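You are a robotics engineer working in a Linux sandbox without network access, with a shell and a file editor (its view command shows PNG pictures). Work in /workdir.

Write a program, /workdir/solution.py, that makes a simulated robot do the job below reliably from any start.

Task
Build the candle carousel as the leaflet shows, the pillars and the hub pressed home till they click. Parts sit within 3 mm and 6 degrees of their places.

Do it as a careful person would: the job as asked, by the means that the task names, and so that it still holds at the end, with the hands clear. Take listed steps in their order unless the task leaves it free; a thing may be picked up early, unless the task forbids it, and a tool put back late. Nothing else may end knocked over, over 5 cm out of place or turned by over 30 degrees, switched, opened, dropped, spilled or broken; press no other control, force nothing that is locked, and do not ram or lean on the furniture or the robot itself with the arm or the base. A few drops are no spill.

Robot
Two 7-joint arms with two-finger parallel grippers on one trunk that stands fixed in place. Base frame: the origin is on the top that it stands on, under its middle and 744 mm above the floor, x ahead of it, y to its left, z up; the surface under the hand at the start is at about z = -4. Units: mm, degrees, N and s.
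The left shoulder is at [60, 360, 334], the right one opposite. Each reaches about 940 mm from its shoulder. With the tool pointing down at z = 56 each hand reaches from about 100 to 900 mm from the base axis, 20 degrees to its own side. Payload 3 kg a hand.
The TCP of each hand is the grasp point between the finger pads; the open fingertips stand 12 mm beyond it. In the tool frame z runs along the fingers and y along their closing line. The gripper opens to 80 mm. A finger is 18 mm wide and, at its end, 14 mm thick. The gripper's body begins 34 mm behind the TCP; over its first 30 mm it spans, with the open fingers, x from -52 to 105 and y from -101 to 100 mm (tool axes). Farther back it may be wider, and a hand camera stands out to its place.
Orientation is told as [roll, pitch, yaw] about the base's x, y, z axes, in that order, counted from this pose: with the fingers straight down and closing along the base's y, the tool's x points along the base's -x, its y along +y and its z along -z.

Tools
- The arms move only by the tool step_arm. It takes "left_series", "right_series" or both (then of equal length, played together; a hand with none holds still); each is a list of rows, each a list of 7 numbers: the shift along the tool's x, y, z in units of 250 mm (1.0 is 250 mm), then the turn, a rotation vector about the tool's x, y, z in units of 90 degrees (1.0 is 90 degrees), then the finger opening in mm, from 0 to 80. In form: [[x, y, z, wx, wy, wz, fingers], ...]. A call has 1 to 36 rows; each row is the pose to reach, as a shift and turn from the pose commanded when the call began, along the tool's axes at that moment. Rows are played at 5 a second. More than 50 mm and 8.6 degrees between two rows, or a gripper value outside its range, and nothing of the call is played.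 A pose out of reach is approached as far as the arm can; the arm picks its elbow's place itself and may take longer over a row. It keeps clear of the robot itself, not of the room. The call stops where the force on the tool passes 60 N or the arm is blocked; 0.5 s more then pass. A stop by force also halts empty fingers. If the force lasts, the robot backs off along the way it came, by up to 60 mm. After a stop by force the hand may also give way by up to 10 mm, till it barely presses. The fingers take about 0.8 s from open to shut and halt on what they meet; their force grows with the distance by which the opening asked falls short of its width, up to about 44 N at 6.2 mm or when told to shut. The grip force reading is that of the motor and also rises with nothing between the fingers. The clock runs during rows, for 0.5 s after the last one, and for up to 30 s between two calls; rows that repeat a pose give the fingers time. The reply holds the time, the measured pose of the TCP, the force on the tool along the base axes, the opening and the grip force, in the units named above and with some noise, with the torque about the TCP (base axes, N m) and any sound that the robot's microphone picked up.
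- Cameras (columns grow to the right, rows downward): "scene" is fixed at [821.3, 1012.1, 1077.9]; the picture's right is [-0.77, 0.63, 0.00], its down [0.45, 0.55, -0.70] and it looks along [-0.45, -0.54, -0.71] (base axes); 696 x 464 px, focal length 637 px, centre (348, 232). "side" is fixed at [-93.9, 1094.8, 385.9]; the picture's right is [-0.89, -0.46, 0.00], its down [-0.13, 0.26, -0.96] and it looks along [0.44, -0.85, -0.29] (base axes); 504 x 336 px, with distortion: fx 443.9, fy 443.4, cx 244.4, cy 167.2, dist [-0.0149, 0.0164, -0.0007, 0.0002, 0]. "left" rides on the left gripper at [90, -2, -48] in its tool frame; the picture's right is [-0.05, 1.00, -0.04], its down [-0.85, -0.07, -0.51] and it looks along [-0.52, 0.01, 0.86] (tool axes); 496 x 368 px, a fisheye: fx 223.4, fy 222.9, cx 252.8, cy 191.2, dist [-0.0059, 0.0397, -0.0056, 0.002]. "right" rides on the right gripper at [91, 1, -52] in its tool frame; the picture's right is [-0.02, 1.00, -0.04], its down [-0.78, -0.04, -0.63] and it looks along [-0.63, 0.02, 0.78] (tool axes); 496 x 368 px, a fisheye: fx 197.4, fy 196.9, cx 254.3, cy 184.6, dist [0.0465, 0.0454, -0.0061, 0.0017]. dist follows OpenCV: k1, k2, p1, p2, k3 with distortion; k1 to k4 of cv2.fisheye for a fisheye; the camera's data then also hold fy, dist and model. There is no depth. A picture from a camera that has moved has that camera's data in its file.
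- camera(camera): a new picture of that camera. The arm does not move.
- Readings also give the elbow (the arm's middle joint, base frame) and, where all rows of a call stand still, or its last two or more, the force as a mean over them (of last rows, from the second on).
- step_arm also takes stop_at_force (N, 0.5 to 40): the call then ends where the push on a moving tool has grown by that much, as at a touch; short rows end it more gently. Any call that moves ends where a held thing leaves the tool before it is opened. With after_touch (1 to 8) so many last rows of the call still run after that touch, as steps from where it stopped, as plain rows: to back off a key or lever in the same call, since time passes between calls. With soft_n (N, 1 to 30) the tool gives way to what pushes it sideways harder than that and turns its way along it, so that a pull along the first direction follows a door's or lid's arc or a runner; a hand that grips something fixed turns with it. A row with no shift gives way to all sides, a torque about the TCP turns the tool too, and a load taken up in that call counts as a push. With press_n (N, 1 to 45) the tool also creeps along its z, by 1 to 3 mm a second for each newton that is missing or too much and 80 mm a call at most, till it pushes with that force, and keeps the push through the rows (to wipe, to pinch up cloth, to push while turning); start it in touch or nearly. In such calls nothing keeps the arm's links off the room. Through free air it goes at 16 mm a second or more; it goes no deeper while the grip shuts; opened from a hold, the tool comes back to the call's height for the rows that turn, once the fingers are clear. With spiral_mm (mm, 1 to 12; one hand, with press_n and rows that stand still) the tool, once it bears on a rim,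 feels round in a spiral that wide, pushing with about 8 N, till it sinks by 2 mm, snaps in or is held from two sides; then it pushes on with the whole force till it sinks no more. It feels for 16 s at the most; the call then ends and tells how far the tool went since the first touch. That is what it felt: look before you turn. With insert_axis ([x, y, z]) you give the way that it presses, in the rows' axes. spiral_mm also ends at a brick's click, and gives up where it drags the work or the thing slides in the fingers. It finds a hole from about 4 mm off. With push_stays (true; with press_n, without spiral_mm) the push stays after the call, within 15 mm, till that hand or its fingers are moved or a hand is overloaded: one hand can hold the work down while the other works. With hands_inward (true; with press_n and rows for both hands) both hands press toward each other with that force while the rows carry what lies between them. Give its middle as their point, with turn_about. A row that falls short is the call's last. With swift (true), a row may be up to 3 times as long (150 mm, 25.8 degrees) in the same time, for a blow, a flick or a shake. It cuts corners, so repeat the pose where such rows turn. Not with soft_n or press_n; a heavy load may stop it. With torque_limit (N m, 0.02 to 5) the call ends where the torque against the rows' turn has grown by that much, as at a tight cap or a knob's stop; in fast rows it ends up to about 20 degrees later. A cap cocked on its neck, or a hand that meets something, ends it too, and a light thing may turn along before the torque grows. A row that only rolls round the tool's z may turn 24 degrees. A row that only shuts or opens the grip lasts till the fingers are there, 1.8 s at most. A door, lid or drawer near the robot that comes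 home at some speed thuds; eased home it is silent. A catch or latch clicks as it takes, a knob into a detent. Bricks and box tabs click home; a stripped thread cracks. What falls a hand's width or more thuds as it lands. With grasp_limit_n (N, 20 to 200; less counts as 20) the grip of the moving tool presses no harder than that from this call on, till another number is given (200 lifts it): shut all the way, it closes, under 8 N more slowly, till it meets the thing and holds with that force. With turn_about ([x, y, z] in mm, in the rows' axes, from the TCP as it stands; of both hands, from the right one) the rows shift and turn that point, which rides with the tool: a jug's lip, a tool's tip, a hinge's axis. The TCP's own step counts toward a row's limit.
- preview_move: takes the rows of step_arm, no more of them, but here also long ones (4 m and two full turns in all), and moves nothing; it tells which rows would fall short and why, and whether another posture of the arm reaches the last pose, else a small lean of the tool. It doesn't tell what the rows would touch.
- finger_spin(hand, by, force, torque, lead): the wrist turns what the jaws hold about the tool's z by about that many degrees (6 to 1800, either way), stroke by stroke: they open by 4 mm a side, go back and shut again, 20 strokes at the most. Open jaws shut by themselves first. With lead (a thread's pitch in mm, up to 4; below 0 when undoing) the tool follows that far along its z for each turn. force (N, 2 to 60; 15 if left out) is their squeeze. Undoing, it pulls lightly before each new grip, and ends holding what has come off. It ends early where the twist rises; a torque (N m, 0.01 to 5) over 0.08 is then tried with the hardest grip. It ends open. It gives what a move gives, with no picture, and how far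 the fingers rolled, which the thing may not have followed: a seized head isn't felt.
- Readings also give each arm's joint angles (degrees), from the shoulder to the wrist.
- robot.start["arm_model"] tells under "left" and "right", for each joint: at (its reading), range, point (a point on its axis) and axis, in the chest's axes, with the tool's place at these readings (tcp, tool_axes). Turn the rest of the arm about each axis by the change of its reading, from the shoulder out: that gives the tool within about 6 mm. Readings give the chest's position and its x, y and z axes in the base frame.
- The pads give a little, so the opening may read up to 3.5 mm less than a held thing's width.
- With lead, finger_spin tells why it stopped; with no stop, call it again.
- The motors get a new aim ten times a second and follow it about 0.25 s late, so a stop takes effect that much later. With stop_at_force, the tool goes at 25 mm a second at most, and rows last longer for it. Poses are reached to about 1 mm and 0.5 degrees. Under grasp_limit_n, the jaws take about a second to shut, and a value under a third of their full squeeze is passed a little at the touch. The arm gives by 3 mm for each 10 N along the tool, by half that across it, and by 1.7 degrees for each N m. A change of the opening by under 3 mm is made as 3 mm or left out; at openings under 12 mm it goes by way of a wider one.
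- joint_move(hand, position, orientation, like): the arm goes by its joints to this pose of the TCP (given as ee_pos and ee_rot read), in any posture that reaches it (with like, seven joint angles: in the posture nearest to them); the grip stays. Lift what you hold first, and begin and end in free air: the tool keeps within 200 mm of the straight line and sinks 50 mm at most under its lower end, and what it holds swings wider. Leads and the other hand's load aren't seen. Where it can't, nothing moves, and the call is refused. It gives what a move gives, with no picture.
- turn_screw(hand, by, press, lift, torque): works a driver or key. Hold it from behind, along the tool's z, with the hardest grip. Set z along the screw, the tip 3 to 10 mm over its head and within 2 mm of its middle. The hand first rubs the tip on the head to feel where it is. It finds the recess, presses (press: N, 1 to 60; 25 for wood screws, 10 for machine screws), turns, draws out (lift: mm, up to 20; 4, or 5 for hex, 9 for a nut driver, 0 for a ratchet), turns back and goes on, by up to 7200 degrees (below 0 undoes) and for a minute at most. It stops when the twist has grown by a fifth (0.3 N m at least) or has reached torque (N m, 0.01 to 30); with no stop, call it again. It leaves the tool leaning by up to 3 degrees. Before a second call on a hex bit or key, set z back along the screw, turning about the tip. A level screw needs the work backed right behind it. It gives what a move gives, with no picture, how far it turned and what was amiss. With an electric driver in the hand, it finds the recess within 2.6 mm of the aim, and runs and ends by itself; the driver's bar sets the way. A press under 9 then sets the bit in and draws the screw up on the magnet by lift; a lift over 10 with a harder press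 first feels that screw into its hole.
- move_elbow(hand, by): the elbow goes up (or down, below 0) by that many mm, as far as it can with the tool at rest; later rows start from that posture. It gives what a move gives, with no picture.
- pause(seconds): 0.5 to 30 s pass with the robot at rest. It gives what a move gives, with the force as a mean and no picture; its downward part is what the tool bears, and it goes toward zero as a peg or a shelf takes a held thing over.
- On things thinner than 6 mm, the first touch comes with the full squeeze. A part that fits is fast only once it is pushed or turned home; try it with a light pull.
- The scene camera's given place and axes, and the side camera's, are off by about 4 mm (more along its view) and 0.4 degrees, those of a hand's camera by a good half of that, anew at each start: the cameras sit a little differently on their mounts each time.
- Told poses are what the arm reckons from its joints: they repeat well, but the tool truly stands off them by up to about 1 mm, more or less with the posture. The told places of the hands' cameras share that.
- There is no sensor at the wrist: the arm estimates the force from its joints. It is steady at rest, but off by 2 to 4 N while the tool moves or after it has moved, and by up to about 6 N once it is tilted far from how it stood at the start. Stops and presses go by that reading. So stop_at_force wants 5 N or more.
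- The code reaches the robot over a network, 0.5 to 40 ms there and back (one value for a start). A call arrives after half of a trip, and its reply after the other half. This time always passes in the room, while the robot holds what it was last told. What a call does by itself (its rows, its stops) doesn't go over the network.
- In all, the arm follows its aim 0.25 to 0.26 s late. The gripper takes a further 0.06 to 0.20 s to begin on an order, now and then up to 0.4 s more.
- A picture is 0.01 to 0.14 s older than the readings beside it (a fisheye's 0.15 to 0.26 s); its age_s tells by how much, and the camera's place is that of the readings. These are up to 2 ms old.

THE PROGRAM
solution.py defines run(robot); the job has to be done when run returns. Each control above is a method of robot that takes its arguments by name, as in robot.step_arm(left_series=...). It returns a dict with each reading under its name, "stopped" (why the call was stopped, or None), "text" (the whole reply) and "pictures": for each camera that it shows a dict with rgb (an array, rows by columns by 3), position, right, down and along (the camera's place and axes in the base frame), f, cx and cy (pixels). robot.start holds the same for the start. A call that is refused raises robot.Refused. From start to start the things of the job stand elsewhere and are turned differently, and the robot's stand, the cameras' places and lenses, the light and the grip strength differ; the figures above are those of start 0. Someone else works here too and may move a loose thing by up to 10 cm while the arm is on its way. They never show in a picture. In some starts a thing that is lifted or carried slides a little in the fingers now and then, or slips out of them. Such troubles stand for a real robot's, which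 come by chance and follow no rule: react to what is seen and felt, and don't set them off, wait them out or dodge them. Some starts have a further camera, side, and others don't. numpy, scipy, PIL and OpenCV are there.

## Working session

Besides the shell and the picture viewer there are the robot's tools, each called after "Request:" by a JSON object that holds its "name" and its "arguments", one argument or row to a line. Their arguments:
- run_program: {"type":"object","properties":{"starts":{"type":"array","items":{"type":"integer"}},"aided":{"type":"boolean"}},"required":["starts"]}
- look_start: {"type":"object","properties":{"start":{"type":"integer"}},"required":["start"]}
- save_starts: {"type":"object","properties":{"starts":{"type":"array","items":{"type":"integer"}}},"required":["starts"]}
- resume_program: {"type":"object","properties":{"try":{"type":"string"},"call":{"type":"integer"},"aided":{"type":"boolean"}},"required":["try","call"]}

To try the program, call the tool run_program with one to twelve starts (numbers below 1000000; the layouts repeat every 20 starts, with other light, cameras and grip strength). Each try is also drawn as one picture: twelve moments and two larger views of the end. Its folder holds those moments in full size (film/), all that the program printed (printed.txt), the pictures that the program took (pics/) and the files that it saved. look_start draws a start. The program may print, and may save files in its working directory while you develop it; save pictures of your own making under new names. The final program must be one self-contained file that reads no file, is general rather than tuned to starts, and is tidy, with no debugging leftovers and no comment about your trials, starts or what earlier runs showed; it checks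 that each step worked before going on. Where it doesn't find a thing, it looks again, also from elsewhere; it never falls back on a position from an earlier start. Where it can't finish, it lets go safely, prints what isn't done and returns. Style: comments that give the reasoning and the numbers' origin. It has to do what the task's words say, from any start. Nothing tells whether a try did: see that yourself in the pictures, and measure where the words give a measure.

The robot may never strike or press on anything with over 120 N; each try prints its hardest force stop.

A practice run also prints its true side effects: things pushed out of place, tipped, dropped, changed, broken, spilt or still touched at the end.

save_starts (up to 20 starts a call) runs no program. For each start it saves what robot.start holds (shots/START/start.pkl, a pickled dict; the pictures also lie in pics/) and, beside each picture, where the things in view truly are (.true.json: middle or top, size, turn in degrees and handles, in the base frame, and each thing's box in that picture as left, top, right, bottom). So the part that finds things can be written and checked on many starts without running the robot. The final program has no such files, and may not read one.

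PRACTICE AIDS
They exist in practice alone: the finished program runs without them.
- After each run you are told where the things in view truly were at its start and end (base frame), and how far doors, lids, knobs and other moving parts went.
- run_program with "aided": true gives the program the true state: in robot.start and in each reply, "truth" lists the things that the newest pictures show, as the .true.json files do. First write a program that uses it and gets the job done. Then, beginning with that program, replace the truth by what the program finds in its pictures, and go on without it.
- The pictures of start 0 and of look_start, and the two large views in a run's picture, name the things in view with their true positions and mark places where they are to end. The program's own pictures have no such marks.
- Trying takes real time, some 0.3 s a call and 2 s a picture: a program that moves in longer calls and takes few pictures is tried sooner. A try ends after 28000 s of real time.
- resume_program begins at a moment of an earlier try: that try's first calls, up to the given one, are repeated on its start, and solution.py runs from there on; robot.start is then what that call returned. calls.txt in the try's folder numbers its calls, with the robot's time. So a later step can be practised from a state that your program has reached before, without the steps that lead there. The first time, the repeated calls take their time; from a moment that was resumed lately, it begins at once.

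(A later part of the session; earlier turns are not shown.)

View /workdir/v/a.png

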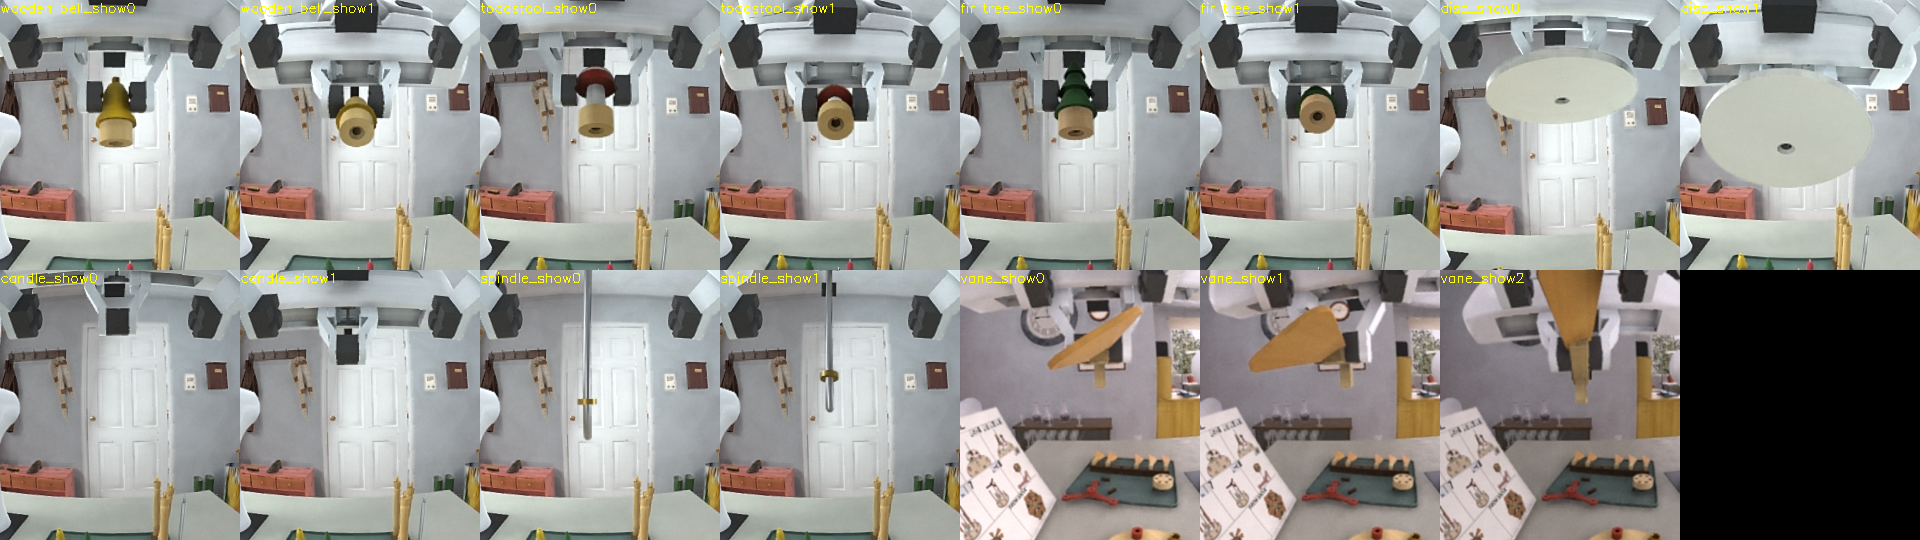

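```bash
cd /workdir && sed -i "s/'left joints','right joints'/'left joints','right joints','stops so'/" dev/x_arm.py; grep -v "^ *$" runs/005_start4/printed.txt | grep -v "at 80 N'\]" | cut -c1-190 | sed 's/  */ /g' | grep -v ^jm | tail -n +24; cat > dev/t3.py <<'EOF'
import pickle,sys; sys.path.insert(0,'dev')
from cam import *
from t1 import rect
log=pickle.load(open('runs/005_start4/log.pkl','rb'))
D={l[0]:l for l in log}
def side(tag,tilt,xr,yr,k,off=(0,0,0)):
    _,c,T,w=D[tag]; t=np.radians(tilt); ax=T[:3,:3]@np.array([-np.sin(t),0,np.cos(t)])
    o=T[:3,3]+T[:3,:3]@np.array(off,float); v=o-c['position']; ex=np.cross(ax,v); ex/=np.linalg.norm(ex)
    return rect(c,o,ex,ax,xr,yr,k,5)
ims=[side('wooden bell_show0',19,(-18,18),(-30,40),10),side('toadstool_show0',22,(-18,18),(-30,40),10),side('fir tree_show0',22,(-18,18),(-35,35),10),side('spindle_show0',0,(-18,18),(125,195),10),side('vane_show0',0,(-20,20),(-30,40),10)]
cv2.imwrite('v/a.png',np.hstack(ims))
ims=[]
for t in ('wooden bell_hover','wooden bell_held','toadstool_held','fir tree_held','disc_hover','disc_held','candle_hover','spindle_hover','spindle_at','spindle_held','vane_hover','vane_held'):
    im=D[t][1]['rgb'][::-1,::-1,::-1][:300,70:430].copy(); cv2.putText(im,t,(0,12),0,0.45,(0,255,255)); ims.append(im)
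cv2.imwrite('v/b.png',np.vstack([np.hstack(ims[i:i+4]) for i in range(0,12,4)]))
EOF
python3 dev/t3.py
```

```text
[{'name': 'fir tree', 'centre': [420.0, 16.0, 350.0], 'size': [25.0, 25.0, 58.0], 'yaw': -4.0, 'tilt': 61, 'foot_top_z': [323.0, 377.0]}]
err [-0.1 0.4 1.7] [ 0.28 0.1 -0. ] [-1.8 0.8 9.8]
err [0. 0. 1.5] [ 0.56 0.1 -0.01] [-1.1 2. 12. ]
err [ 0.7 -0.5 1.6] [ 0.09 -0.1 0.17] [-3.5 2.1 19.2]
disc width 15.7 [-0.8 1.1 15.1] 65.2
15.7
[{'name': 'carousel disc', 'centre': [414.0, -1.0, 330.0], 'size': [97.0, 97.0, 32.0], 'yaw': 101.0, 'tilt': 41, 'foot_top_z': [282.0, 379.0]}]
 >> ['stops so far: 2, the hardest at 80 N', "stopped in row 6 (left hand): the force on the tool changed by as much as was asked; the commanded pose now lies on the row's line, as far alo
err [12.3 -3.3 23.7] [ 1.17 -6.8 -0.04] [-0.5 0.3 57.6]
 >> ['stops so far: 3, the hardest at 80 N', 'stopped in row 2 (left hand): the force on the tool passed its limit at 72 N (the readings are from after the stop); the commanded pose is now
err [12.2 -3.3 22.2] [ 1.47 -7.99 -0.01] [ 0. -1. 1.]
err [10.7 -2. 22.5] [-2.22 -5.29 0.09] [-0.6 0.6 49.6]
candle width 6.6 [ 0.9 2. 55.7] 65.5
 >> ['stops so far: 3, the hardest at 80 N', 'stopped in row 2 (left hand): the held thing left the tool; the commanded pose is now the measured one']
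0.0
 >> ['stops so far: 4, the hardest at 80 N', 'stopped in row 4 (left hand): the force on the tool passed its limit at 72 N (the readings are from after the stop) (hand on the other arm); t
[]
 >> ['stops so far: 4, the hardest at 80 N', "stopped in row 3 (left hand): the force on the tool changed by as much as was asked; the commanded pose now lies on the row's line, as far alo
err [-0.2 0.2 -0.2] [-0.2 -0.2 0.2] [ 0.4 1.1 -0.2]
err [-0.2 0. -0.2] [ 0.1 0.1 -0.3] [0.4 1.2 0.2]
err [-0.2 0.1 -0.3] [0.1 0.1 0.2] [0.1 0.9 0.5]
spindle width 4.2 [0.1 0.9 0.6] 64.9
4.2
[{'name': 'spindle', 'centre': [420.0, 28.0, 411.0], 'size': [13.0, 13.0, 200.0], 'yaw': 176.0, 'tilt': 17, 'foot_top_z': [313.0, 509.0]}]
[{'name': 'carousel base', 'centre': [349.0, -104.0, 18.0], 'size': [186.0, 186.0, 43.0], 'yaw': -54.0, 'tilt': 0, 'foot_top_z': [-3.0, 40.0]}, {'name': 'spindle', 'centre': [512.0, 121.0, 1
err [0.69 0.02 2.4 ] [ 0.07 -0.12 -0.1 ] [ 0.9 -0.1 8.6]
err [0.59 0.02 2.4 ] [ 0.19 -0.05 0. ] [-0.8 2.9 18.1]
err [0.59 0.02 2.4 ] [ 0.19 -0.05 0. ] [-2.2 3.9 23.2]
vane width 10.1 [-0.9 2.7 21.3] 64.9
10.0
[{'name': 'vane', 'centre': [420.0, 16.0, 346.0], 'size': [92.0, 32.0, 33.0], 'yaw': 89.0, 'tilt': 40, 'foot_top_z': [304.0, 388.0]}]
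```

View /workdir/v/a.png

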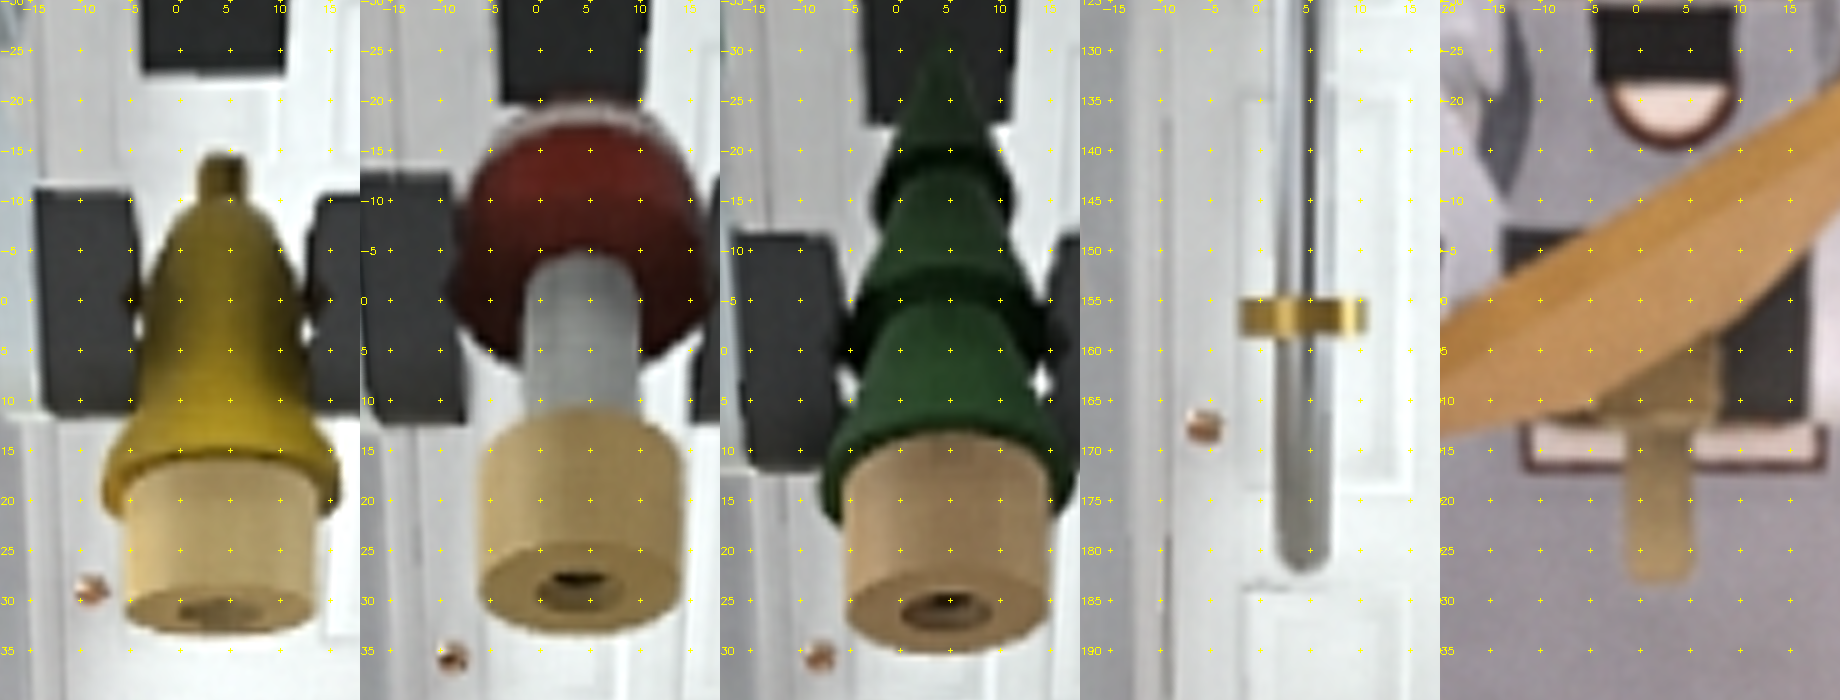

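View /workdir/v/b.png

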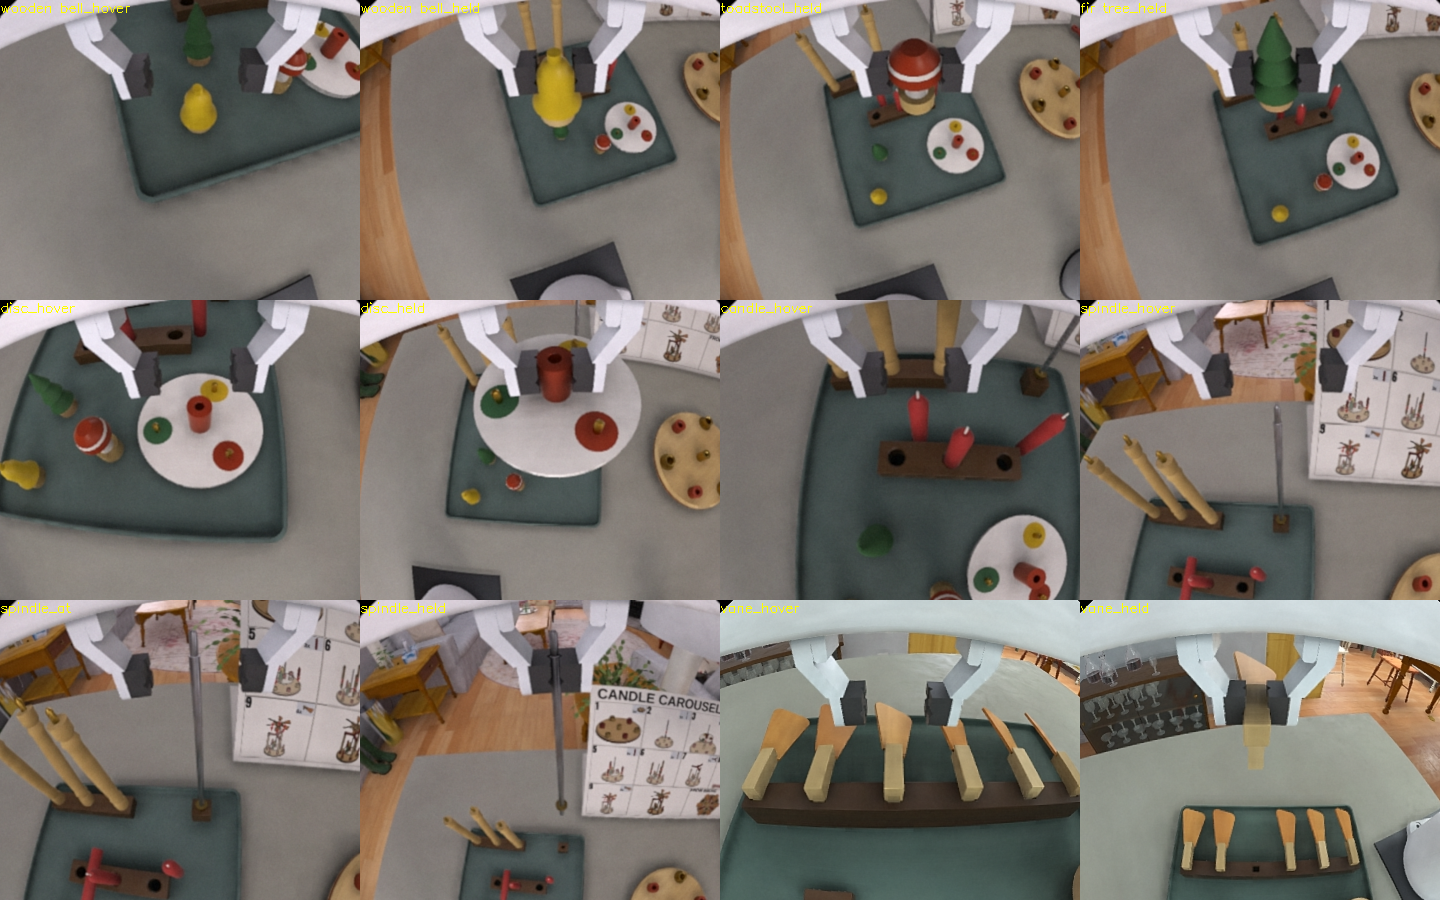

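```bash
cd /workdir
cat > dev/e2.py <<'EOF'
def run(robot):
    L=XArm(robot,'left'); R=XArm(robot,'right'); log=[]
    CAM=vec(88,0,-52); tr=[]
    def shot(a,tag):
        p=a.pic(); log.append((tag,p,a.T,a.w)); tr.extend(p['truth'])
    G=lambda n:[t for t in tr if t['name']==n][0]
    def camat(a,c,yaw,tilt):
        Rm=tool_axes(yaw,tilt); return a.jm(pose(c-Rm@CAM,Rm))
    home={L:pose((400,300,400),tool_axes(0,20)),R:pose((400,-300,400),tool_axes(0,20))}
    for a in (L,R): a.go(home[a])
    for a in (L,R): shot(a,a.n+'_survey')
    b=vec(*G('carousel base')['centre'][:2],0)
    c=vec(*G('spindle')['centre'][:2],0)+vec(-120,100,0)
    for i,(d,t) in enumerate(((vec(-70,-110,330),15),(vec(70,0,330),35),(vec(-70,110,330),15))):
        camat(L,c+d,0,t); shot(L,f'left_tray{i}')
    c=vec(*G('three-armed crown')['centre'][:2],0)+vec(-60,-70,0)
    for i,(d,t) in enumerate(((vec(-50,-70,250),15),(vec(50,0,250),35),(vec(-50,70,250),15))):
        camat(R,c+d,0,t); shot(R,f'right_tray{i}')
    for a in (R,L):
        h=bearing(b-a.chain.shoulder)
        for i,(yaw,tilt,z,g) in enumerate(((-90,0,100,80),(0,40,130,50),(0,0,70,20),(90,0,100,80))):
            if a.g!=g: a.go(g=g)
            a.jm(pose(b+polar(15,h+yaw,z),tool_axes(h+yaw,tilt))); shot(a,f'{a.n}_cal{i}')
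        if a is R: a.jm(pose((400,-450,400),tool_axes(0,20)))
    pickle.dump(log,open('log.pkl','wb'))
    print(' '*3000)
EOF
cat src/a_head.py src/b_geom.py src/c_kin.py dev/x_arm.py dev/e2.py > solution.py
```

```text
(no output)
```

Request:
{"name": "run_program", "arguments": {
  "starts": [0,1,2,3,5,6,7,8,9,12,17,19],
  "aided": true
}}

```text
start 0: the program ran to its end; ended at 62 s after 55 calls; force stops 0; side effects: none; picture: runs/006_start0/film.png
truly, at the start (base frame, mm): carousel base middle [362.0, 183.0, 17.0], turned -105.0 degrees; spindle middle [481.0, 424.0, 100.0], turned -81.0 degrees; carousel disc middle [292.0, 418.0, 16.0], turned -76.0 degrees; fir tree middle [227.0, 486.0, 29.0], turned -48.0 degrees; toadstool middle [205.0, 582.0, 23.0], turned 109.0 degrees; wooden bell middle [306.0, 544.0, 24.0], turned 148.0 degrees; three-armed crown middle [416.0, -66.0, 19.0], turned 76.0 degrees; vane middle [229.0, -225.0, 23.0], turned -95.0 degrees; vane middle [275.0, -229.0, 23.0], turned -95.0 degrees; vane middle [321.0, -234.0, 23.0], turned -95.0 degrees; vane middle [367.0, -238.0, 23.0], turned -95.0 degrees; vane middle [413.0, -242.0, 23.0], turned -95.0 degrees; vane middle [459.0, -247.0, 23.0], turned -95.0 degrees; small red candle middle [352.0, 531.0, 34.0], turned -41.0 degrees; small red candle middle [351.0, 491.0, 34.0], turned -1.0 degrees; small red candle middle [362.0, 449.0, 34.0], turned 20.0 degrees
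truly, at the end (base frame, mm): carousel base middle [362.0, 183.0, 17.0], turned -105.0 degrees; spindle middle [473.0, 420.0, 100.0], turned -81.0 degrees; carousel disc middle [292.0, 418.0, 16.0], turned -76.0 degrees; fir tree middle [227.0, 486.0, 29.0], turned -48.0 degrees; toadstool middle [205.0, 582.0, 23.0], turned 109.0 degrees; wooden bell middle [306.0, 544.0, 24.0], turned 148.0 degrees; three-armed crown middle [416.0, -66.0, 19.0], turned 76.0 degrees; vane middle [229.0, -225.0, 23.0], turned -95.0 degrees; vane middle [275.0, -229.0, 23.0], turned -95.0 degrees; vane middle [321.0, -234.0, 23.0], turned -95.0 degrees; vane middle [367.0, -238.0, 23.0], turned -95.0 degrees; vane middle [413.0, -242.0, 23.0], turned -95.0 degrees; vane middle [459.0, -247.0, 23.0], turned -95.0 degrees; small red candle middle [352.0, 531.0, 34.0], turned -41.0 degrees; small red candle middle [351.0, 491.0, 34.0], turned -1.0 degrees; small red candle middle [362.0, 449.0, 34.0], turned 20.0 degrees

start 1: the program ran to its end; ended at 59 s after 55 calls; force stops 0; side effects: none; picture: runs/006_start1/film.png
truly, at the start (base frame, mm): carousel base middle [349.0, 31.0, 19.0], turned -66.0 degrees; spindle middle [457.0, 291.0, 104.0], turned -97.0 degrees; carousel disc middle [264.0, 338.0, 18.0], turned 39.0 degrees; fir tree middle [228.0, 449.0, 31.0], turned 107.0 degrees; toadstool middle [274.0, 480.0, 24.0], turned 171.0 degrees; wooden bell middle [250.0, 515.0, 25.0], turned -97.0 degrees; three-armed crown middle [386.0, -227.0, 23.0], turned -99.0 degrees; vane middle [189.0, -323.0, 25.0], turned -99.0 degrees; vane middle [236.0, -330.0, 25.0], turned -99.0 degrees; vane middle [283.0, -337.0, 25.0], turned -99.0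 degrees; vane middle [330.0, -344.0, 25.0], turned -99.0 degrees; vane middle [377.0, -351.0, 25.0], turned -99.0 degrees; vane middle [424.0, -359.0, 25.0], turned -99.0 degrees; small red candle middle [380.0, 440.0, 36.0], turned -97.0 degrees; small red candle middle [349.0, 406.0, 36.0], turned -52.0 degrees; small red candle middle [357.0, 325.0, 36.0], turned 5.0 degrees
truly, at the end (base frame, mm): carousel base middle [413.0, -1.0, 19.0], turned -74.0 degrees; spindle middle [457.0, 291.0, 104.0], turned -97.0 degrees; carousel disc middle [264.0, 338.0, 18.0], turned 39.0 degrees; fir tree middle [228.0, 449.0, 31.0], turned 107.0 degrees; toadstool middle [274.0, 480.0, 24.0], turned 171.0 degrees; wooden bell middle [250.0, 515.0, 25.0], turned -97.0 degrees; three-armed crown middle [386.0, -227.0, 23.0], turned -99.0 degrees; vane middle [189.0, -323.0, 25.0], turned -99.0 degrees; vane middle [236.0, -330.0, 25.0], turned -99.0 degrees; vane middle [283.0, -337.0, 25.0], turned -99.0 degrees; vane middle [330.0, -344.0, 25.0], turned -99.0 degrees; vane middle [377.0, -351.0, 25.0], turned -99.0 degrees; vane middle [424.0, -359.0, 25.0], turned -99.0 degrees; small red candle middle [380.0, 440.0, 36.0], turned -97.0 degrees; small red candle middle [349.0, 406.0, 36.0], turned -52.0 degrees; small red candle middle [357.0, 325.0, 36.0], turned 5.0 degrees

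start 2: the program ran to its end; ended at 58 s after 57 calls; force stops 2, the hardest at 95 N; side effects: cc tray left was pushed out of place; picture: runs/006_start2/film.png
truly, at the start (base frame, mm): carousel base middle [368.0, 30.0, 20.0], turned -81.0 degrees; spindle middle [478.0, 236.0, 106.0], turned -87.0 degrees; carousel disc middle [292.0, 244.0, 19.0], turned -8.0 degrees; fir tree middle [250.0, 397.0, 33.0], turned -27.0 degrees; toadstool middle [241.0, 318.0, 26.0], turned 119.0 degrees; wooden bell middle [299.0, 367.0, 27.0], turned 170.0 degrees; three-armed crown middle [471.0, -229.0, 25.0], turned -90.0 degrees; vane middle [290.0, -355.0, 27.0], turned -90.0 degrees; vane middle [338.0, -355.0, 27.0], turned -90.0 degrees; vane middle [386.0, -354.0, 27.0], turned -90.0 degrees; vane middle [433.0, -354.0, 27.0], turned -90.0 degrees; vane middle [481.0, -354.0, 27.0], turned -90.0 degrees; vane middle [529.0, -353.0, 27.0], turned -90.0 degrees; small red candle middle [384.0, 371.0, 38.0], turned -171.0 degrees; small red candle middle [361.0, 337.0, 38.0], turned 164.0 degrees; small red candle middle [388.0, 279.0, 38.0], turned 102.0 degrees
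truly, at the end (base frame, mm): carousel base middle [355.0, -9.0, 20.0], turned -79.0 degrees; spindle middle [452.0, 109.0, 105.0], turned -116.0 degrees; carousel disc middle [295.0, 202.0, 19.0], turned -35.0 degrees; fir tree middle [375.0, 372.0, 12.0], turned -83.0 degrees; toadstool middle [279.0, 282.0, 26.0], turned 87.0 degrees; wooden bell middle [362.0, 310.0, 27.0], turned 137.0 degrees; three-armed crown middle [471.0, -229.0, 25.0], turned -90.0 degrees; vane middle [290.0, -355.0, 27.0], turned -90.0 degrees; vane middle [338.0, -355.0, 27.0], turned -90.0 degrees; vane middle [386.0, -354.0, 27.0], turned -90.0 degrees; vane middle [433.0, -354.0, 27.0], turned -90.0 degrees; vane middle [481.0, -354.0, 27.0], turned -90.0 degrees; vane middle [529.0, -353.0, 27.0], turned -90.0 degrees; small red candle middle [435.0, 263.0, 38.0], turned 144.0 degrees; small red candle middle [385.0, 274.0, 10.0], turned 17.0 degrees; small red candle middle [395.0, 185.0, 38.0], turned 72.0 degrees

start 3: the program ran to its end; ended at 60 s after 55 calls; force stops 0; side effects: none; picture: runs/006_start3/film.png
truly, at the start (base frame, mm): carousel base middle [327.0, 5.0, 16.0], turned -105.0 degrees; spindle middle [485.0, 197.0, 99.0], turned -85.0 degrees; carousel disc middle [288.0, 190.0, 15.0], turned 21.0 degrees; fir tree middle [264.0, 276.0, 28.0], turned 85.0 degrees; toadstool middle [217.0, 386.0, 21.0], turned 19.0 degrees; wooden bell middle [308.0, 334.0, 22.0], turned -125.0 degrees; three-armed crown middle [436.0, -254.0, 20.0], turned -15.0 degrees; vane middle [261.0, -456.0, 22.0], turned -81.0 degrees; vane middle [307.0, -449.0, 22.0], turned -81.0 degrees; vane middle [353.0, -442.0, 22.0], turned -81.0 degrees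; vane middle [399.0, -435.0, 22.0], turned -81.0 degrees; vane middle [445.0, -428.0, 22.0], turned -81.0 degrees; vane middle [491.0, -421.0, 22.0], turned -81.0 degrees; small red candle middle [381.0, 325.0, 33.0], turned -85.0 degrees; small red candle middle [385.0, 280.0, 33.0], turned 59.0 degrees; small red candle middle [389.0, 236.0, 33.0], turned 96.0 degrees
truly, at the end (base frame, mm): carousel base middle [327.0, 5.0, 16.0], turned -105.0 degrees; spindle middle [485.0, 197.0, 99.0], turned -85.0 degrees; carousel disc middle [288.0, 190.0, 15.0], turned 21.0 degrees; fir tree middle [264.0, 276.0, 28.0], turned 85.0 degrees; toadstool middle [217.0, 386.0, 21.0], turned 19.0 degrees; wooden bell middle [308.0, 334.0, 22.0], turned -125.0 degrees; three-armed crown middle [436.0, -254.0, 20.0], turned -15.0 degrees; vane middle [261.0, -456.0, 22.0], turned -81.0 degrees; vane middle [307.0, -449.0, 22.0], turned -81.0 degrees; vane middle [353.0, -442.0, 22.0], turned -81.0 degrees; vane middle [399.0, -435.0, 22.0], turned -81.0 degrees; vane middle [445.0, -428.0, 22.0], turned -81.0 degrees; vane middle [491.0, -421.0, 22.0], turned -81.0 degrees; small red candle middle [381.0, 325.0, 33.0], turned -85.0 degrees; small red candle middle [385.0, 280.0, 33.0], turned 59.0 degrees; small red candle middle [389.0, 236.0, 33.0], turned 96.0 degrees

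start 5: the program ran to its end; ended at 59 s after 55 calls; force stops 4, the hardest at 91 N; side effects: cc tray left was pushed out of place; the hand isn't clear of cc spindle; picture: runs/006_start5/film.png
truly, at the start (base frame, mm): carousel base middle [355.0, -36.0, 16.0], turned -109.0 degrees; spindle middle [470.0, 148.0, 101.0], turned -96.0 degrees; carousel disc middle [282.0, 203.0, 15.0], turned 4.0 degrees; fir tree middle [327.0, 305.0, 28.0], turned 1.0 degrees; toadstool middle [251.0, 288.0, 22.0], turned -153.0 degrees; wooden bell middle [244.0, 371.0, 23.0], turned -140.0 degrees; three-armed crown middle [403.0, -296.0, 20.0], turned -96.0 degrees; vane middle [199.0, -390.0, 23.0], turned -103.0 degrees; vane middle [245.0, -401.0, 23.0], turned -103.0 degrees; vane middle [291.0, -411.0, 23.0], turned -103.0 degrees; vane middle [337.0, -422.0, 23.0], turned -103.0 degrees; vane middle [383.0, -433.0, 23.0], turned -103.0 degrees; vane middle [428.0, -444.0, 23.0], turned -103.0 degrees; small red candle middle [395.0, 294.0, 34.0], turned 71.0 degrees; small red candle middle [390.0, 249.0, 34.0], turned 83.0 degrees; small red candle middle [374.0, 177.0, 34.0], turned 5.0 degrees
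truly, at the end (base frame, mm): carousel base middle [314.0, -114.0, 16.0], turned -110.0 degrees; spindle middle [421.0, -14.0, 101.0], turned -50.0 degrees; carousel disc middle [280.0, 121.0, 15.0], turned -26.0 degrees; fir tree middle [347.0, 222.0, 8.0], turned 169.0 degrees; toadstool middle [290.0, 183.0, 22.0], turned 176.0 degrees; wooden bell middle [346.0, 275.0, 23.0], turned -180.0 degrees; three-armed crown middle [402.0, -297.0, 20.0], turned -96.0 degrees; vane middle [199.0, -393.0, 22.0], turned -103.0 degrees; vane middle [245.0, -403.0, 22.0], turned -103.0 degrees; vane middle [291.0, -414.0, 23.0], turned -103.0 degrees; vane middle [337.0, -424.0, 23.0], turned -103.0 degrees; vane middle [383.0, -434.0, 23.0], turned -103.0 degrees; vane middle [429.0, -445.0, 23.0], turned -103.0 degrees; small red candle middle [419.0, 150.0, 34.0], turned 47.0 degrees; small red candle middle [393.0, 113.0, 34.0], turned 47.0 degrees; small red candle middle [320.0, 74.0, 6.0], turned -25.0 degrees

start 6: the program ran to its end; ended at 61 s after 57 calls; force stops 0; side effects: cc spindle was dropped, not set down; picture: runs/006_start6/film.png
truly, at the start (base frame, mm): carousel base middle [302.0, 40.0, 18.0], turned -74.0 degrees; spindle middle [466.0, 223.0, 104.0], turned -90.0 degrees; carousel disc middle [261.0, 242.0, 17.0], turned 22.0 degrees; fir tree middle [307.0, 369.0, 31.0], turned -127.0 degrees; toadstool middle [247.0, 323.0, 24.0], turned -1.0 degrees; wooden bell middle [223.0, 421.0, 25.0], turned 6.0 degrees; three-armed crown middle [354.0, -256.0, 22.0], turned -67.0 degrees; vane middle [248.0, -459.0, 25.0], turned -69.0 degrees; vane middle [293.0, -441.0, 25.0], turned -69.0 degrees; vane middle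 [338.0, -424.0, 25.0], turned -69.0 degrees; vane middle [382.0, -406.0, 25.0], turned -69.0 degrees; vane middle [427.0, -389.0, 24.0], turned -69.0 degrees; vane middle [472.0, -371.0, 24.0], turned -69.0 degrees; small red candle middle [346.0, 367.0, 36.0], turned -148.0 degrees; small red candle middle [372.0, 314.0, 36.0], turned -140.0 degrees; small red candle middle [372.0, 268.0, 36.0], turned 19.0 degrees
truly, at the end (base frame, mm): carousel base middle [297.0, 32.0, 18.0], turned -72.0 degrees; spindle middle [424.0, 465.0, 6.0], turned 7.0 degrees; carousel disc middle [262.0, 245.0, 17.0], turned -5.0 degrees; fir tree middle [251.0, 132.0, 5.0], turned 95.0 degrees; toadstool middle [180.0, 129.0, 9.0], turned 3.0 degrees; wooden bell middle [145.0, -249.0, 7.0], turned -130.0 degrees; three-armed crown middle [354.0, -256.0, 22.0], turned -67.0 degrees; vane middle [248.0, -459.0, 24.0], turned -69.0 degrees; vane middle [293.0, -441.0, 24.0], turned -69.0 degrees; vane middle [338.0, -424.0, 24.0], turned -69.0 degrees; vane middle [382.0, -406.0, 24.0], turned -69.0 degrees; vane middle [427.0, -389.0, 24.0], turned -69.0 degrees; vane middle [472.0, -371.0, 24.0], turned -69.0 degrees; small red candle middle [308.0, 210.0, 8.0], turned 140.0 degrees; small red candle middle [394.0, 275.0, 36.0], turned -156.0 degrees; small red candle middle [381.0, 230.0, 36.0], turned 0.0 degrees

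start 7: the program ran to its end; ended at 62 s after 55 calls; force stops 0; side effects: none; picture: runs/006_start7/film.png
truly, at the start (base frame, mm): carousel base middle [397.0, -70.0, 21.0], turned -80.0 degrees; spindle middle [419.0, 125.0, 105.0], turned -101.0 degrees; carousel disc middle [225.0, 180.0, 20.0], turned -114.0 degrees; fir tree middle [287.0, 284.0, 33.0], turned 80.0 degrees; toadstool middle [203.0, 252.0, 26.0], turned -99.0 degrees; wooden bell middle [236.0, 333.0, 27.0], turned 6.0 degrees; three-armed crown middle [398.0, -365.0, 25.0], turned 114.0 degrees; vane middle [224.0, -525.0, 27.0], turned -97.0 degrees; vane middle [271.0, -531.0, 27.0], turned -97.0 degrees; vane middle [318.0, -537.0, 27.0], turned -97.0 degrees; vane middle [364.0, -542.0, 27.0], turned -97.0 degrees; vane middle [411.0, -548.0, 27.0], turned -97.0 degrees; vane middle [458.0, -554.0, 27.0], turned -97.0 degrees; small red candle middle [353.0, 275.0, 38.0], turned 106.0 degrees; small red candle middle [345.0, 230.0, 38.0], turned -170.0 degrees; small red candle middle [336.0, 186.0, 38.0], turned 95.0 degrees
truly, at the end (base frame, mm): carousel base middle [397.0, -70.0, 21.0], turned -80.0 degrees; spindle middle [419.0, 125.0, 105.0], turned -101.0 degrees; carousel disc middle [225.0, 180.0, 20.0], turned -114.0 degrees; fir tree middle [287.0, 284.0, 33.0], turned 80.0 degrees; toadstool middle [203.0, 252.0, 26.0], turned -99.0 degrees; wooden bell middle [236.0, 333.0, 27.0], turned 6.0 degrees; three-armed crown middle [398.0, -365.0, 25.0], turned 114.0 degrees; vane middle [224.0, -525.0, 27.0], turned -97.0 degrees; vane middle [271.0, -531.0, 27.0], turned -97.0 degrees; vane middle [318.0, -537.0, 27.0], turned -97.0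 degrees; vane middle [364.0, -542.0, 27.0], turned -97.0 degrees; vane middle [411.0, -548.0, 27.0], turned -97.0 degrees; vane middle [458.0, -554.0, 27.0], turned -97.0 degrees; small red candle middle [353.0, 275.0, 38.0], turned 106.0 degrees; small red candle middle [345.0, 230.0, 38.0], turned -170.0 degrees; small red candle middle [336.0, 186.0, 38.0], turned 95.0 degrees

start 8: the program ran to its end; ended at 60 s after 55 calls; force stops 0; side effects: none; picture: runs/006_start8/film.png
truly, at the start (base frame, mm): carousel base middle [394.0, -54.0, 16.0], turned -122.0 degrees; spindle middle [473.0, 208.0, 105.0], turned -91.0 degrees; carousel disc middle [278.0, 226.0, 15.0], turned -3.0 degrees; fir tree middle [278.0, 390.0, 29.0], turned -32.0 degrees; toadstool middle [248.0, 428.0, 22.0], turned -21.0 degrees; wooden bell middle [220.0, 338.0, 23.0], turned -2.0 degrees; three-armed crown middle [423.0, -290.0, 20.0], turned 86.0 degrees; vane middle [227.0, -424.0, 23.0], turned -92.0 degrees; vane middle [276.0, -426.0, 23.0], turned -92.0 degrees; vane middle [326.0, -428.0, 23.0], turned -92.0 degrees; vane middle [375.0, -430.0, 23.0], turned -92.0 degrees; vane middle [424.0, -433.0, 23.0], turned -92.0 degrees; vane middle [474.0, -435.0, 23.0], turned -92.0 degrees; small red candle middle [361.0, 364.0, 35.0], turned 73.0 degrees; small red candle middle [362.0, 306.0, 35.0], turned -15.0 degrees; small red candle middle [383.0, 260.0, 35.0], turned 161.0 degrees
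truly, at the end (base frame, mm): carousel base middle [394.0, -54.0, 16.0], turned -122.0 degrees; spindle middle [473.0, 208.0, 105.0], turned -91.0 degrees; carousel disc middle [278.0, 226.0, 15.0], turned -3.0 degrees; fir tree middle [278.0, 390.0, 29.0], turned -32.0 degrees; toadstool middle [248.0, 428.0, 22.0], turned -21.0 degrees; wooden bell middle [220.0, 338.0, 23.0], turned -2.0 degrees; three-armed crown middle [423.0, -290.0, 20.0], turned 86.0 degrees; vane middle [227.0, -424.0, 23.0], turned -92.0 degrees; vane middle [276.0, -426.0, 23.0], turned -92.0 degrees; vane middle [326.0, -428.0, 23.0], turned -92.0 degrees; vane middle [375.0, -430.0, 23.0], turned -92.0 degrees; vane middle [424.0, -433.0, 23.0], turned -92.0 degrees; vane middle [474.0, -435.0, 23.0], turned -92.0 degrees; small red candle middle [361.0, 364.0, 35.0], turned 73.0 degrees; small red candle middle [362.0, 306.0, 35.0], turned -15.0 degrees; small red candle middle [383.0, 260.0, 35.0], turned 161.0 degrees

start 9: the program ran to its end; ended at 61 s after 55 calls; force stops 0; side effects: cc tray left was pushed out of place; picture: runs/006_start9/film.png
truly, at the start (base frame, mm): carousel base middle [339.0, -43.0, 13.0], turned -60.0 degrees; spindle middle [474.0, 172.0, 95.0], turned -91.0 degrees; carousel disc middle [284.0, 208.0, 12.0], turned -82.0 degrees; fir tree middle [271.0, 367.0, 25.0], turned -176.0 degrees; toadstool middle [321.0, 306.0, 18.0], turned -83.0 degrees; wooden bell middle [256.0, 294.0, 19.0], turned -165.0 degrees; three-armed crown middle [420.0, -312.0, 18.0], turned -16.0 degrees; vane middle [262.0, -435.0, 19.0], turned -97.0 degrees; vane middle [308.0, -440.0, 19.0], turned -97.0 degrees; vane middle [354.0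, -446.0, 19.0], turned -97.0 degrees; vane middle [400.0, -451.0, 19.0], turned -97.0 degrees; vane middle [446.0, -457.0, 19.0], turned -97.0 degrees; vane middle [492.0, -463.0, 19.0], turned -97.0 degrees; small red candle middle [386.0, 309.0, 30.0], turned 173.0 degrees; small red candle middle [385.0, 265.0, 30.0], turned 119.0 degrees; small red candle middle [404.0, 217.0, 30.0], turned -32.0 degrees
truly, at the end (base frame, mm): carousel base middle [326.0, -69.0, 13.0], turned -60.0 degrees; spindle middle [451.0, 33.0, 95.0], turned -130.0 degrees; carousel disc middle [283.0, 110.0, 12.0], turned -100.0 degrees; fir tree middle [176.0, 88.0, 0.0], turned -60.0 degrees; toadstool middle [279.0, 34.0, 3.0], turned 67.0 degrees; wooden bell middle [228.0, -21.0, 2.0], turned 159.0 degrees; three-armed crown middle [420.0, -312.0, 18.0], turned -16.0 degrees; vane middle [262.0, -435.0, 19.0], turned -97.0 degrees; vane middle [308.0, -440.0, 19.0], turned -97.0 degrees; vane middle [354.0, -446.0, 19.0], turned -97.0 degrees; vane middle [400.0, -451.0, 19.0], turned -97.0 degrees; vane middle [446.0, -457.0, 19.0], turned -97.0 degrees; vane middle [492.0, -463.0, 19.0], turned -97.0 degrees; small red candle middle [429.0, 184.0, 30.0], turned 146.0 degrees; small red candle middle [409.0, 144.0, 30.0], turned 92.0 degrees; small red candle middle [390.0, 49.0, 3.0], turned -26.0 degrees

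start 12: the program ran to its end; ended at 60 s after 55 calls; force stops 0; side effects: none; picture: runs/006_start12/film.png
truly, at the start (base frame, mm): carousel base middle [347.0, -145.0, 14.0], turned -105.0 degrees; spindle middle [461.0, 109.0, 97.0], turned -92.0 degrees; carousel disc middle [275.0, 127.0, 13.0], turned 75.0 degrees; fir tree middle [223.0, 246.0, 26.0], turned -178.0 degrees; toadstool middle [229.0, 302.0, 19.0], turned 136.0 degrees; wooden bell middle [298.0, 257.0, 20.0], turned -122.0 degrees; three-armed crown middle [380.0, -324.0, 9.0], turned -168.0 degrees; vane middle [281.0, -578.0, 20.0], turned -76.0 degrees; vane middle [326.0, -567.0, 20.0], turned -76.0 degrees; vane middle [372.0, -556.0, 20.0], turned -76.0 degrees; vane middle [417.0, -544.0, 20.0], turned -76.0 degrees; vane middle [462.0, -533.0, 20.0], turned -76.0 degrees; vane middle [507.0, -522.0, 20.0], turned -76.0 degrees; small red candle middle [375.0, 248.0, 31.0], turned -92.0 degrees; small red candle middle [374.0, 204.0, 31.0], turned -179.0 degrees; small red candle middle [372.0, 159.0, 31.0], turned -164.0 degrees
truly, at the end (base frame, mm): carousel base middle [347.0, -145.0, 14.0], turned -105.0 degrees; spindle middle [460.0, 107.0, 97.0], turned -92.0 degrees; carousel disc middle [275.0, 127.0, 13.0], turned 75.0 degrees; fir tree middle [223.0, 246.0, 26.0], turned -178.0 degrees; toadstool middle [229.0, 302.0, 19.0], turned 136.0 degrees; wooden bell middle [298.0, 257.0, 20.0], turned -122.0 degrees; three-armed crown middle [380.0, -324.0, 9.0], turned -168.0 degrees; vane middle [281.0, -578.0, 20.0], turned -76.0 degrees; vane middle [326.0, -567.0, 20.0], turned -76.0 degrees; vane middle [372.0, -556.0, 20.0], turned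 -76.0 degrees; vane middle [417.0, -544.0, 20.0], turned -76.0 degrees; vane middle [462.0, -533.0, 20.0], turned -76.0 degrees; vane middle [507.0, -522.0, 20.0], turned -76.0 degrees; small red candle middle [375.0, 248.0, 31.0], turned -92.0 degrees; small red candle middle [374.0, 204.0, 31.0], turned -179.0 degrees; small red candle middle [372.0, 159.0, 31.0], turned -164.0 degrees

start 17: the program crashed; ended at 0 s after 1 calls; force stops 0; side effects: none; picture: runs/006_start17/film.png
truly, at the start (base frame, mm): carousel base middle [368.0, 20.0, 16.0], turned -91.0 degrees; spindle middle [475.0, 227.0, 100.0], turned -83.0 degrees; carousel disc middle [277.0, 235.0, 15.0], turned -30.0 degrees; fir tree middle [220.0, 295.0, 28.0], turned 29.0 degrees; toadstool middle [269.0, 364.0, 22.0], turned 59.0 degrees; wooden bell middle [209.0, 395.0, 23.0], turned 80.0 degrees; three-armed crown middle [443.0, -241.0, 19.0], turned -70.0 degrees; vane middle [272.0, -460.0, 22.0], turned -81.0 degrees; vane middle [318.0, -453.0, 22.0], turned -81.0 degrees; vane middle [365.0, -446.0, 22.0], turned -81.0 degrees; vane middle [411.0, -439.0, 22.0], turned -81.0 degrees; vane middle [458.0, -432.0, 22.0], turned -81.0 degrees; vane middle [504.0, -425.0, 22.0], turned -81.0 degrees; small red candle middle [367.0, 353.0, 33.0], turned 19.0 degrees; small red candle middle [372.0, 308.0, 33.0], turned 132.0 degrees; small red candle middle [377.0, 263.0, 33.0], turned -94.0 degrees
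truly, at the end (base frame, mm): carousel base middle [368.0, 20.0, 16.0], turned -91.0 degrees; spindle middle [475.0, 227.0, 100.0], turned -83.0 degrees; carousel disc middle [277.0, 235.0, 15.0], turned -30.0 degrees; fir tree middle [220.0, 295.0, 28.0], turned 29.0 degrees; toadstool middle [269.0, 364.0, 22.0], turned 59.0 degrees; wooden bell middle [209.0, 395.0, 23.0], turned 80.0 degrees; three-armed crown middle [443.0, -241.0, 19.0], turned -70.0 degrees; vane middle [272.0, -460.0, 22.0], turned -81.0 degrees; vane middle [318.0, -453.0, 22.0], turned -81.0 degrees; vane middle [365.0, -446.0, 22.0], turned -81.0 degrees; vane middle [411.0, -439.0, 22.0], turned -81.0 degrees; vane middle [458.0, -432.0, 22.0], turned -81.0 degrees; vane middle [504.0, -425.0, 22.0], turned -81.0 degrees; small red candle middle [367.0, 353.0, 33.0], turned 19.0 degrees; small red candle middle [372.0, 308.0, 33.0], turned 132.0 degrees; small red candle middle [377.0, 263.0, 33.0], turned -94.0 degrees
   >> ['head pan, tilt: [-7.0, 62.6]']
   >> ['head pan, tilt: [-7.0, 62.6]']
Traceback (most recent call last):
  File "solution.py", line 206, in run
    for a in (L,R): a.go(home[a])
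                    ~~~~^^^^^^^^^
  File "solution.py", line 185, in go
    return s.take(s.r.step_arm(**{s.n+'_series':rows},**k))
                  ~~~~~~~~~~~~^^^^^^^^^^^^^^^^^^^^^^^^^^^^
Refused: 80.1 is not a number from 0 to 80

start 19: the program ran to its end; ended at 63 s after 57 calls; force stops 0; side effects: cc tray left was pushed out of place; picture: runs/006_start19/film.png
truly, at the start (base frame, mm): carousel base middle [334.0, 26.0, 18.0], turned -101.0 degrees; spindle middle [515.0, 238.0, 106.0], turned -97.0 degrees; carousel disc middle [293.0, 279.0, 18.0], turned -22.0 degrees; fir tree middle [377.0, 405.0, 31.0], turned 164.0 degrees; toadstool middle [277.0, 374.0, 24.0], turned 114.0 degrees; wooden bell middle [283.0, 484.0, 25.0], turned -125.0 degrees; three-armed crown middle [375.0, -169.0, 15.0], turned -88.0 degrees; vane middle [213.0, -406.0, 25.0], turned -90.0 degrees; vane middle [262.0, -406.0, 25.0], turned -90.0 degrees; vane middle [311.0, -406.0, 25.0], turned -90.0 degrees; vane middle [360.0, -405.0, 25.0], turned -90.0 degrees; vane middle [408.0, -405.0, 25.0], turned -90.0 degrees; vane middle [457.0, -405.0, 25.0], turned -90.0 degrees; small red candle middle [438.0, 386.0, 37.0], turned -97.0 degrees; small red candle middle [432.0, 339.0, 37.0], turned -153.0 degrees; small red candle middle [426.0, 293.0, 37.0], turned -17.0 degrees
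truly, at the end (base frame, mm): carousel base middle [207.0, -88.0, 18.0], turned -103.0 degrees; spindle middle [376.0, -69.0, 106.0], turned -162.0 degrees; carousel disc middle [255.0, 125.0, 18.0], turned -71.0 degrees; fir tree middle [383.0, 117.0, 31.0], turned 119.0 degrees; toadstool middle [278.0, 181.0, 24.0], turned 80.0 degrees; wooden bell middle [310.0, 182.0, 12.0], turned 119.0 degrees; three-armed crown middle [367.0, -180.0, 17.0], turned -61.0 degrees; vane middle [213.0, -406.0, 25.0], turned -90.0 degrees; vane middle [262.0, -406.0, 25.0], turned -90.0 degrees; vane middle [311.0, -406.0, 25.0], turned -90.0 degrees; vane middle [360.0, -405.0, 25.0], turned -90.0 degrees; vane middle [408.0, -405.0, 25.0], turned -90.0 degrees; vane middle [457.0, -405.0, 25.0], turned -90.0 degrees; small red candle middle [432.0, 81.0, 37.0], turned -156.0 degrees; small red candle middle [393.0, 55.0, 37.0], turned 151.0 degrees; small red candle middle [355.0, 36.0, 37.0], turned -65.0 degrees
```

```bash
cd /workdir; ls -l --time-style=full-iso runs/*/log.pkl | awk '{print $7,$9}'; grep -h "refused\|no IK\|>>" runs/00[6-9]*/printed.txt runs/01*/printed.txt | head
```

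```text
21:11:03.775413410 runs/004_start9/log.pkl
21:25:22.747454474 runs/005_start4/log.pkl
21:33:00.695476367 runs/006_start0/log.pkl
21:33:54.143478922 runs/006_start1/log.pkl
21:33:27.902024227 runs/006_start12/log.pkl
21:34:21.595791537 runs/006_start19/log.pkl
21:33:48.295478643 runs/006_start2/log.pkl
21:32:57.983476237 runs/006_start3/log.pkl
21:33:17.958070149 runs/006_start5/log.pkl
21:34:05.183479450 runs/006_start6/log.pkl
21:32:59.315941851 runs/006_start7/log.pkl
21:34:09.945544937 runs/006_start8/log.pkl
21:33:41.623478324 runs/006_start9/log.pkl
   >> ['head pan, tilt: [-7.0, 62.6]']
   >> ['head pan, tilt: [-7.0, 62.6]']
   >> ['stopped (left hand): the force on the tool passed its limit at 95 N (the readings are from after the stop); the commanded pose is now the measured one']
   >> ['stopped (left hand): the force on the tool passed its limit at 75 N (the readings are from after the stop); the commanded pose is now the measured one']
   >> ['stopped (left hand): the force on the tool passed its limit at 91 N (the readings are from after the stop); the commanded pose is now the measured one']
   >> ['stopped (left hand): the force on the tool passed its limit at 74 N (the readings are from after the stop); the commanded pose is now the measured one']
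   >> ['stopped (left hand): the force on the tool passed its limit at 72 N (the readings are from after the stop); the commanded pose is now the measured one']
   >> ['stopped (left hand): the force on the tool passed its limit at 71 N (the readings are from after the stop); the commanded pose is now the measured one']
   >> ['heard: thud, thud']grep: runs/01*/printed.txt: No such file or directory
```

```bash
cd /workdir
cat > dev/t4.py <<'EOF'
import pickle,sys,cv2,numpy as np
starts=sys.argv[1].split(','); tags=sys.argv[2].split(',')
rows=[]
for s in starts:
    D={l[0]:l for l in pickle.load(open(f'runs/006_start{s}/log.pkl','rb'))}
    rows.append(np.hstack([D[t][1]['rgb'][::-1,::-1,::-1] for t in tags]))
cv2.imwrite(sys.argv[3],np.vstack(rows))
EOF
python3 dev/t4.py 1,9,12,19 left_survey,left_tray0,right_tray1,right_cal1 v/a.png; python3 -c "
import pickle
for s in (0,1):
  for l in pickle.load(open(f'runs/006_start{s}/log.pkl','rb')): print(l[0],[t['centre'] for t in l[1]['truth'] if t['name']==('carousel base' if s else 'spindle')],end=' ')
  print()
"
```

```text
left_survey [[481.0, 424.0, 100.0]] right_survey [[481.0, 424.0, 100.0]] left_tray0 [[481.0, 424.0, 100.0]] left_tray1 [[481.0, 424.0, 100.0]] left_tray2 [[481.0, 424.0, 100.0]] right_tray0 [[481.0, 424.0, 100.0]] right_tray1 [[481.0, 424.0, 100.0]] right_tray2 [[481.0, 424.0, 100.0]] right_cal0 [[481.0, 424.0, 100.0]] right_cal1 [[481.0, 424.0, 100.0]] right_cal2 [[481.0, 424.0, 100.0]] right_cal3 [[481.0, 424.0, 100.0]] left_cal0 [[473.0, 420.0, 100.0]] left_cal1 [[473.0, 420.0, 100.0]] left_cal2 [[473.0, 420.0, 100.0]] left_cal3 [[473.0, 420.0, 100.0]] 
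left_survey [[349.0, 31.0, 19.0]] right_survey [[349.0, 31.0, 19.0]] left_tray0 [[349.0, 31.0, 19.0]] left_tray1 [[349.0, 31.0, 19.0]] left_tray2 [[349.0, 31.0, 19.0]] right_tray0 [[349.0, 31.0, 19.0]] right_tray1 [[349.0, 31.0, 19.0]] right_tray2 [[349.0, 31.0, 19.0]] right_cal0 [[413.0, -1.0, 19.0]] right_cal1 [[413.0, -1.0, 19.0]] right_cal2 [[413.0, -1.0, 19.0]] right_cal3 [[413.0, -1.0, 19.0]] left_cal0 [[413.0, -1.0, 19.0]] left_cal1 [[413.0, -1.0, 19.0]] left_cal2 [[413.0, -1.0, 19.0]] left_cal3 [[413.0, -1.0, 19.0]] 
```

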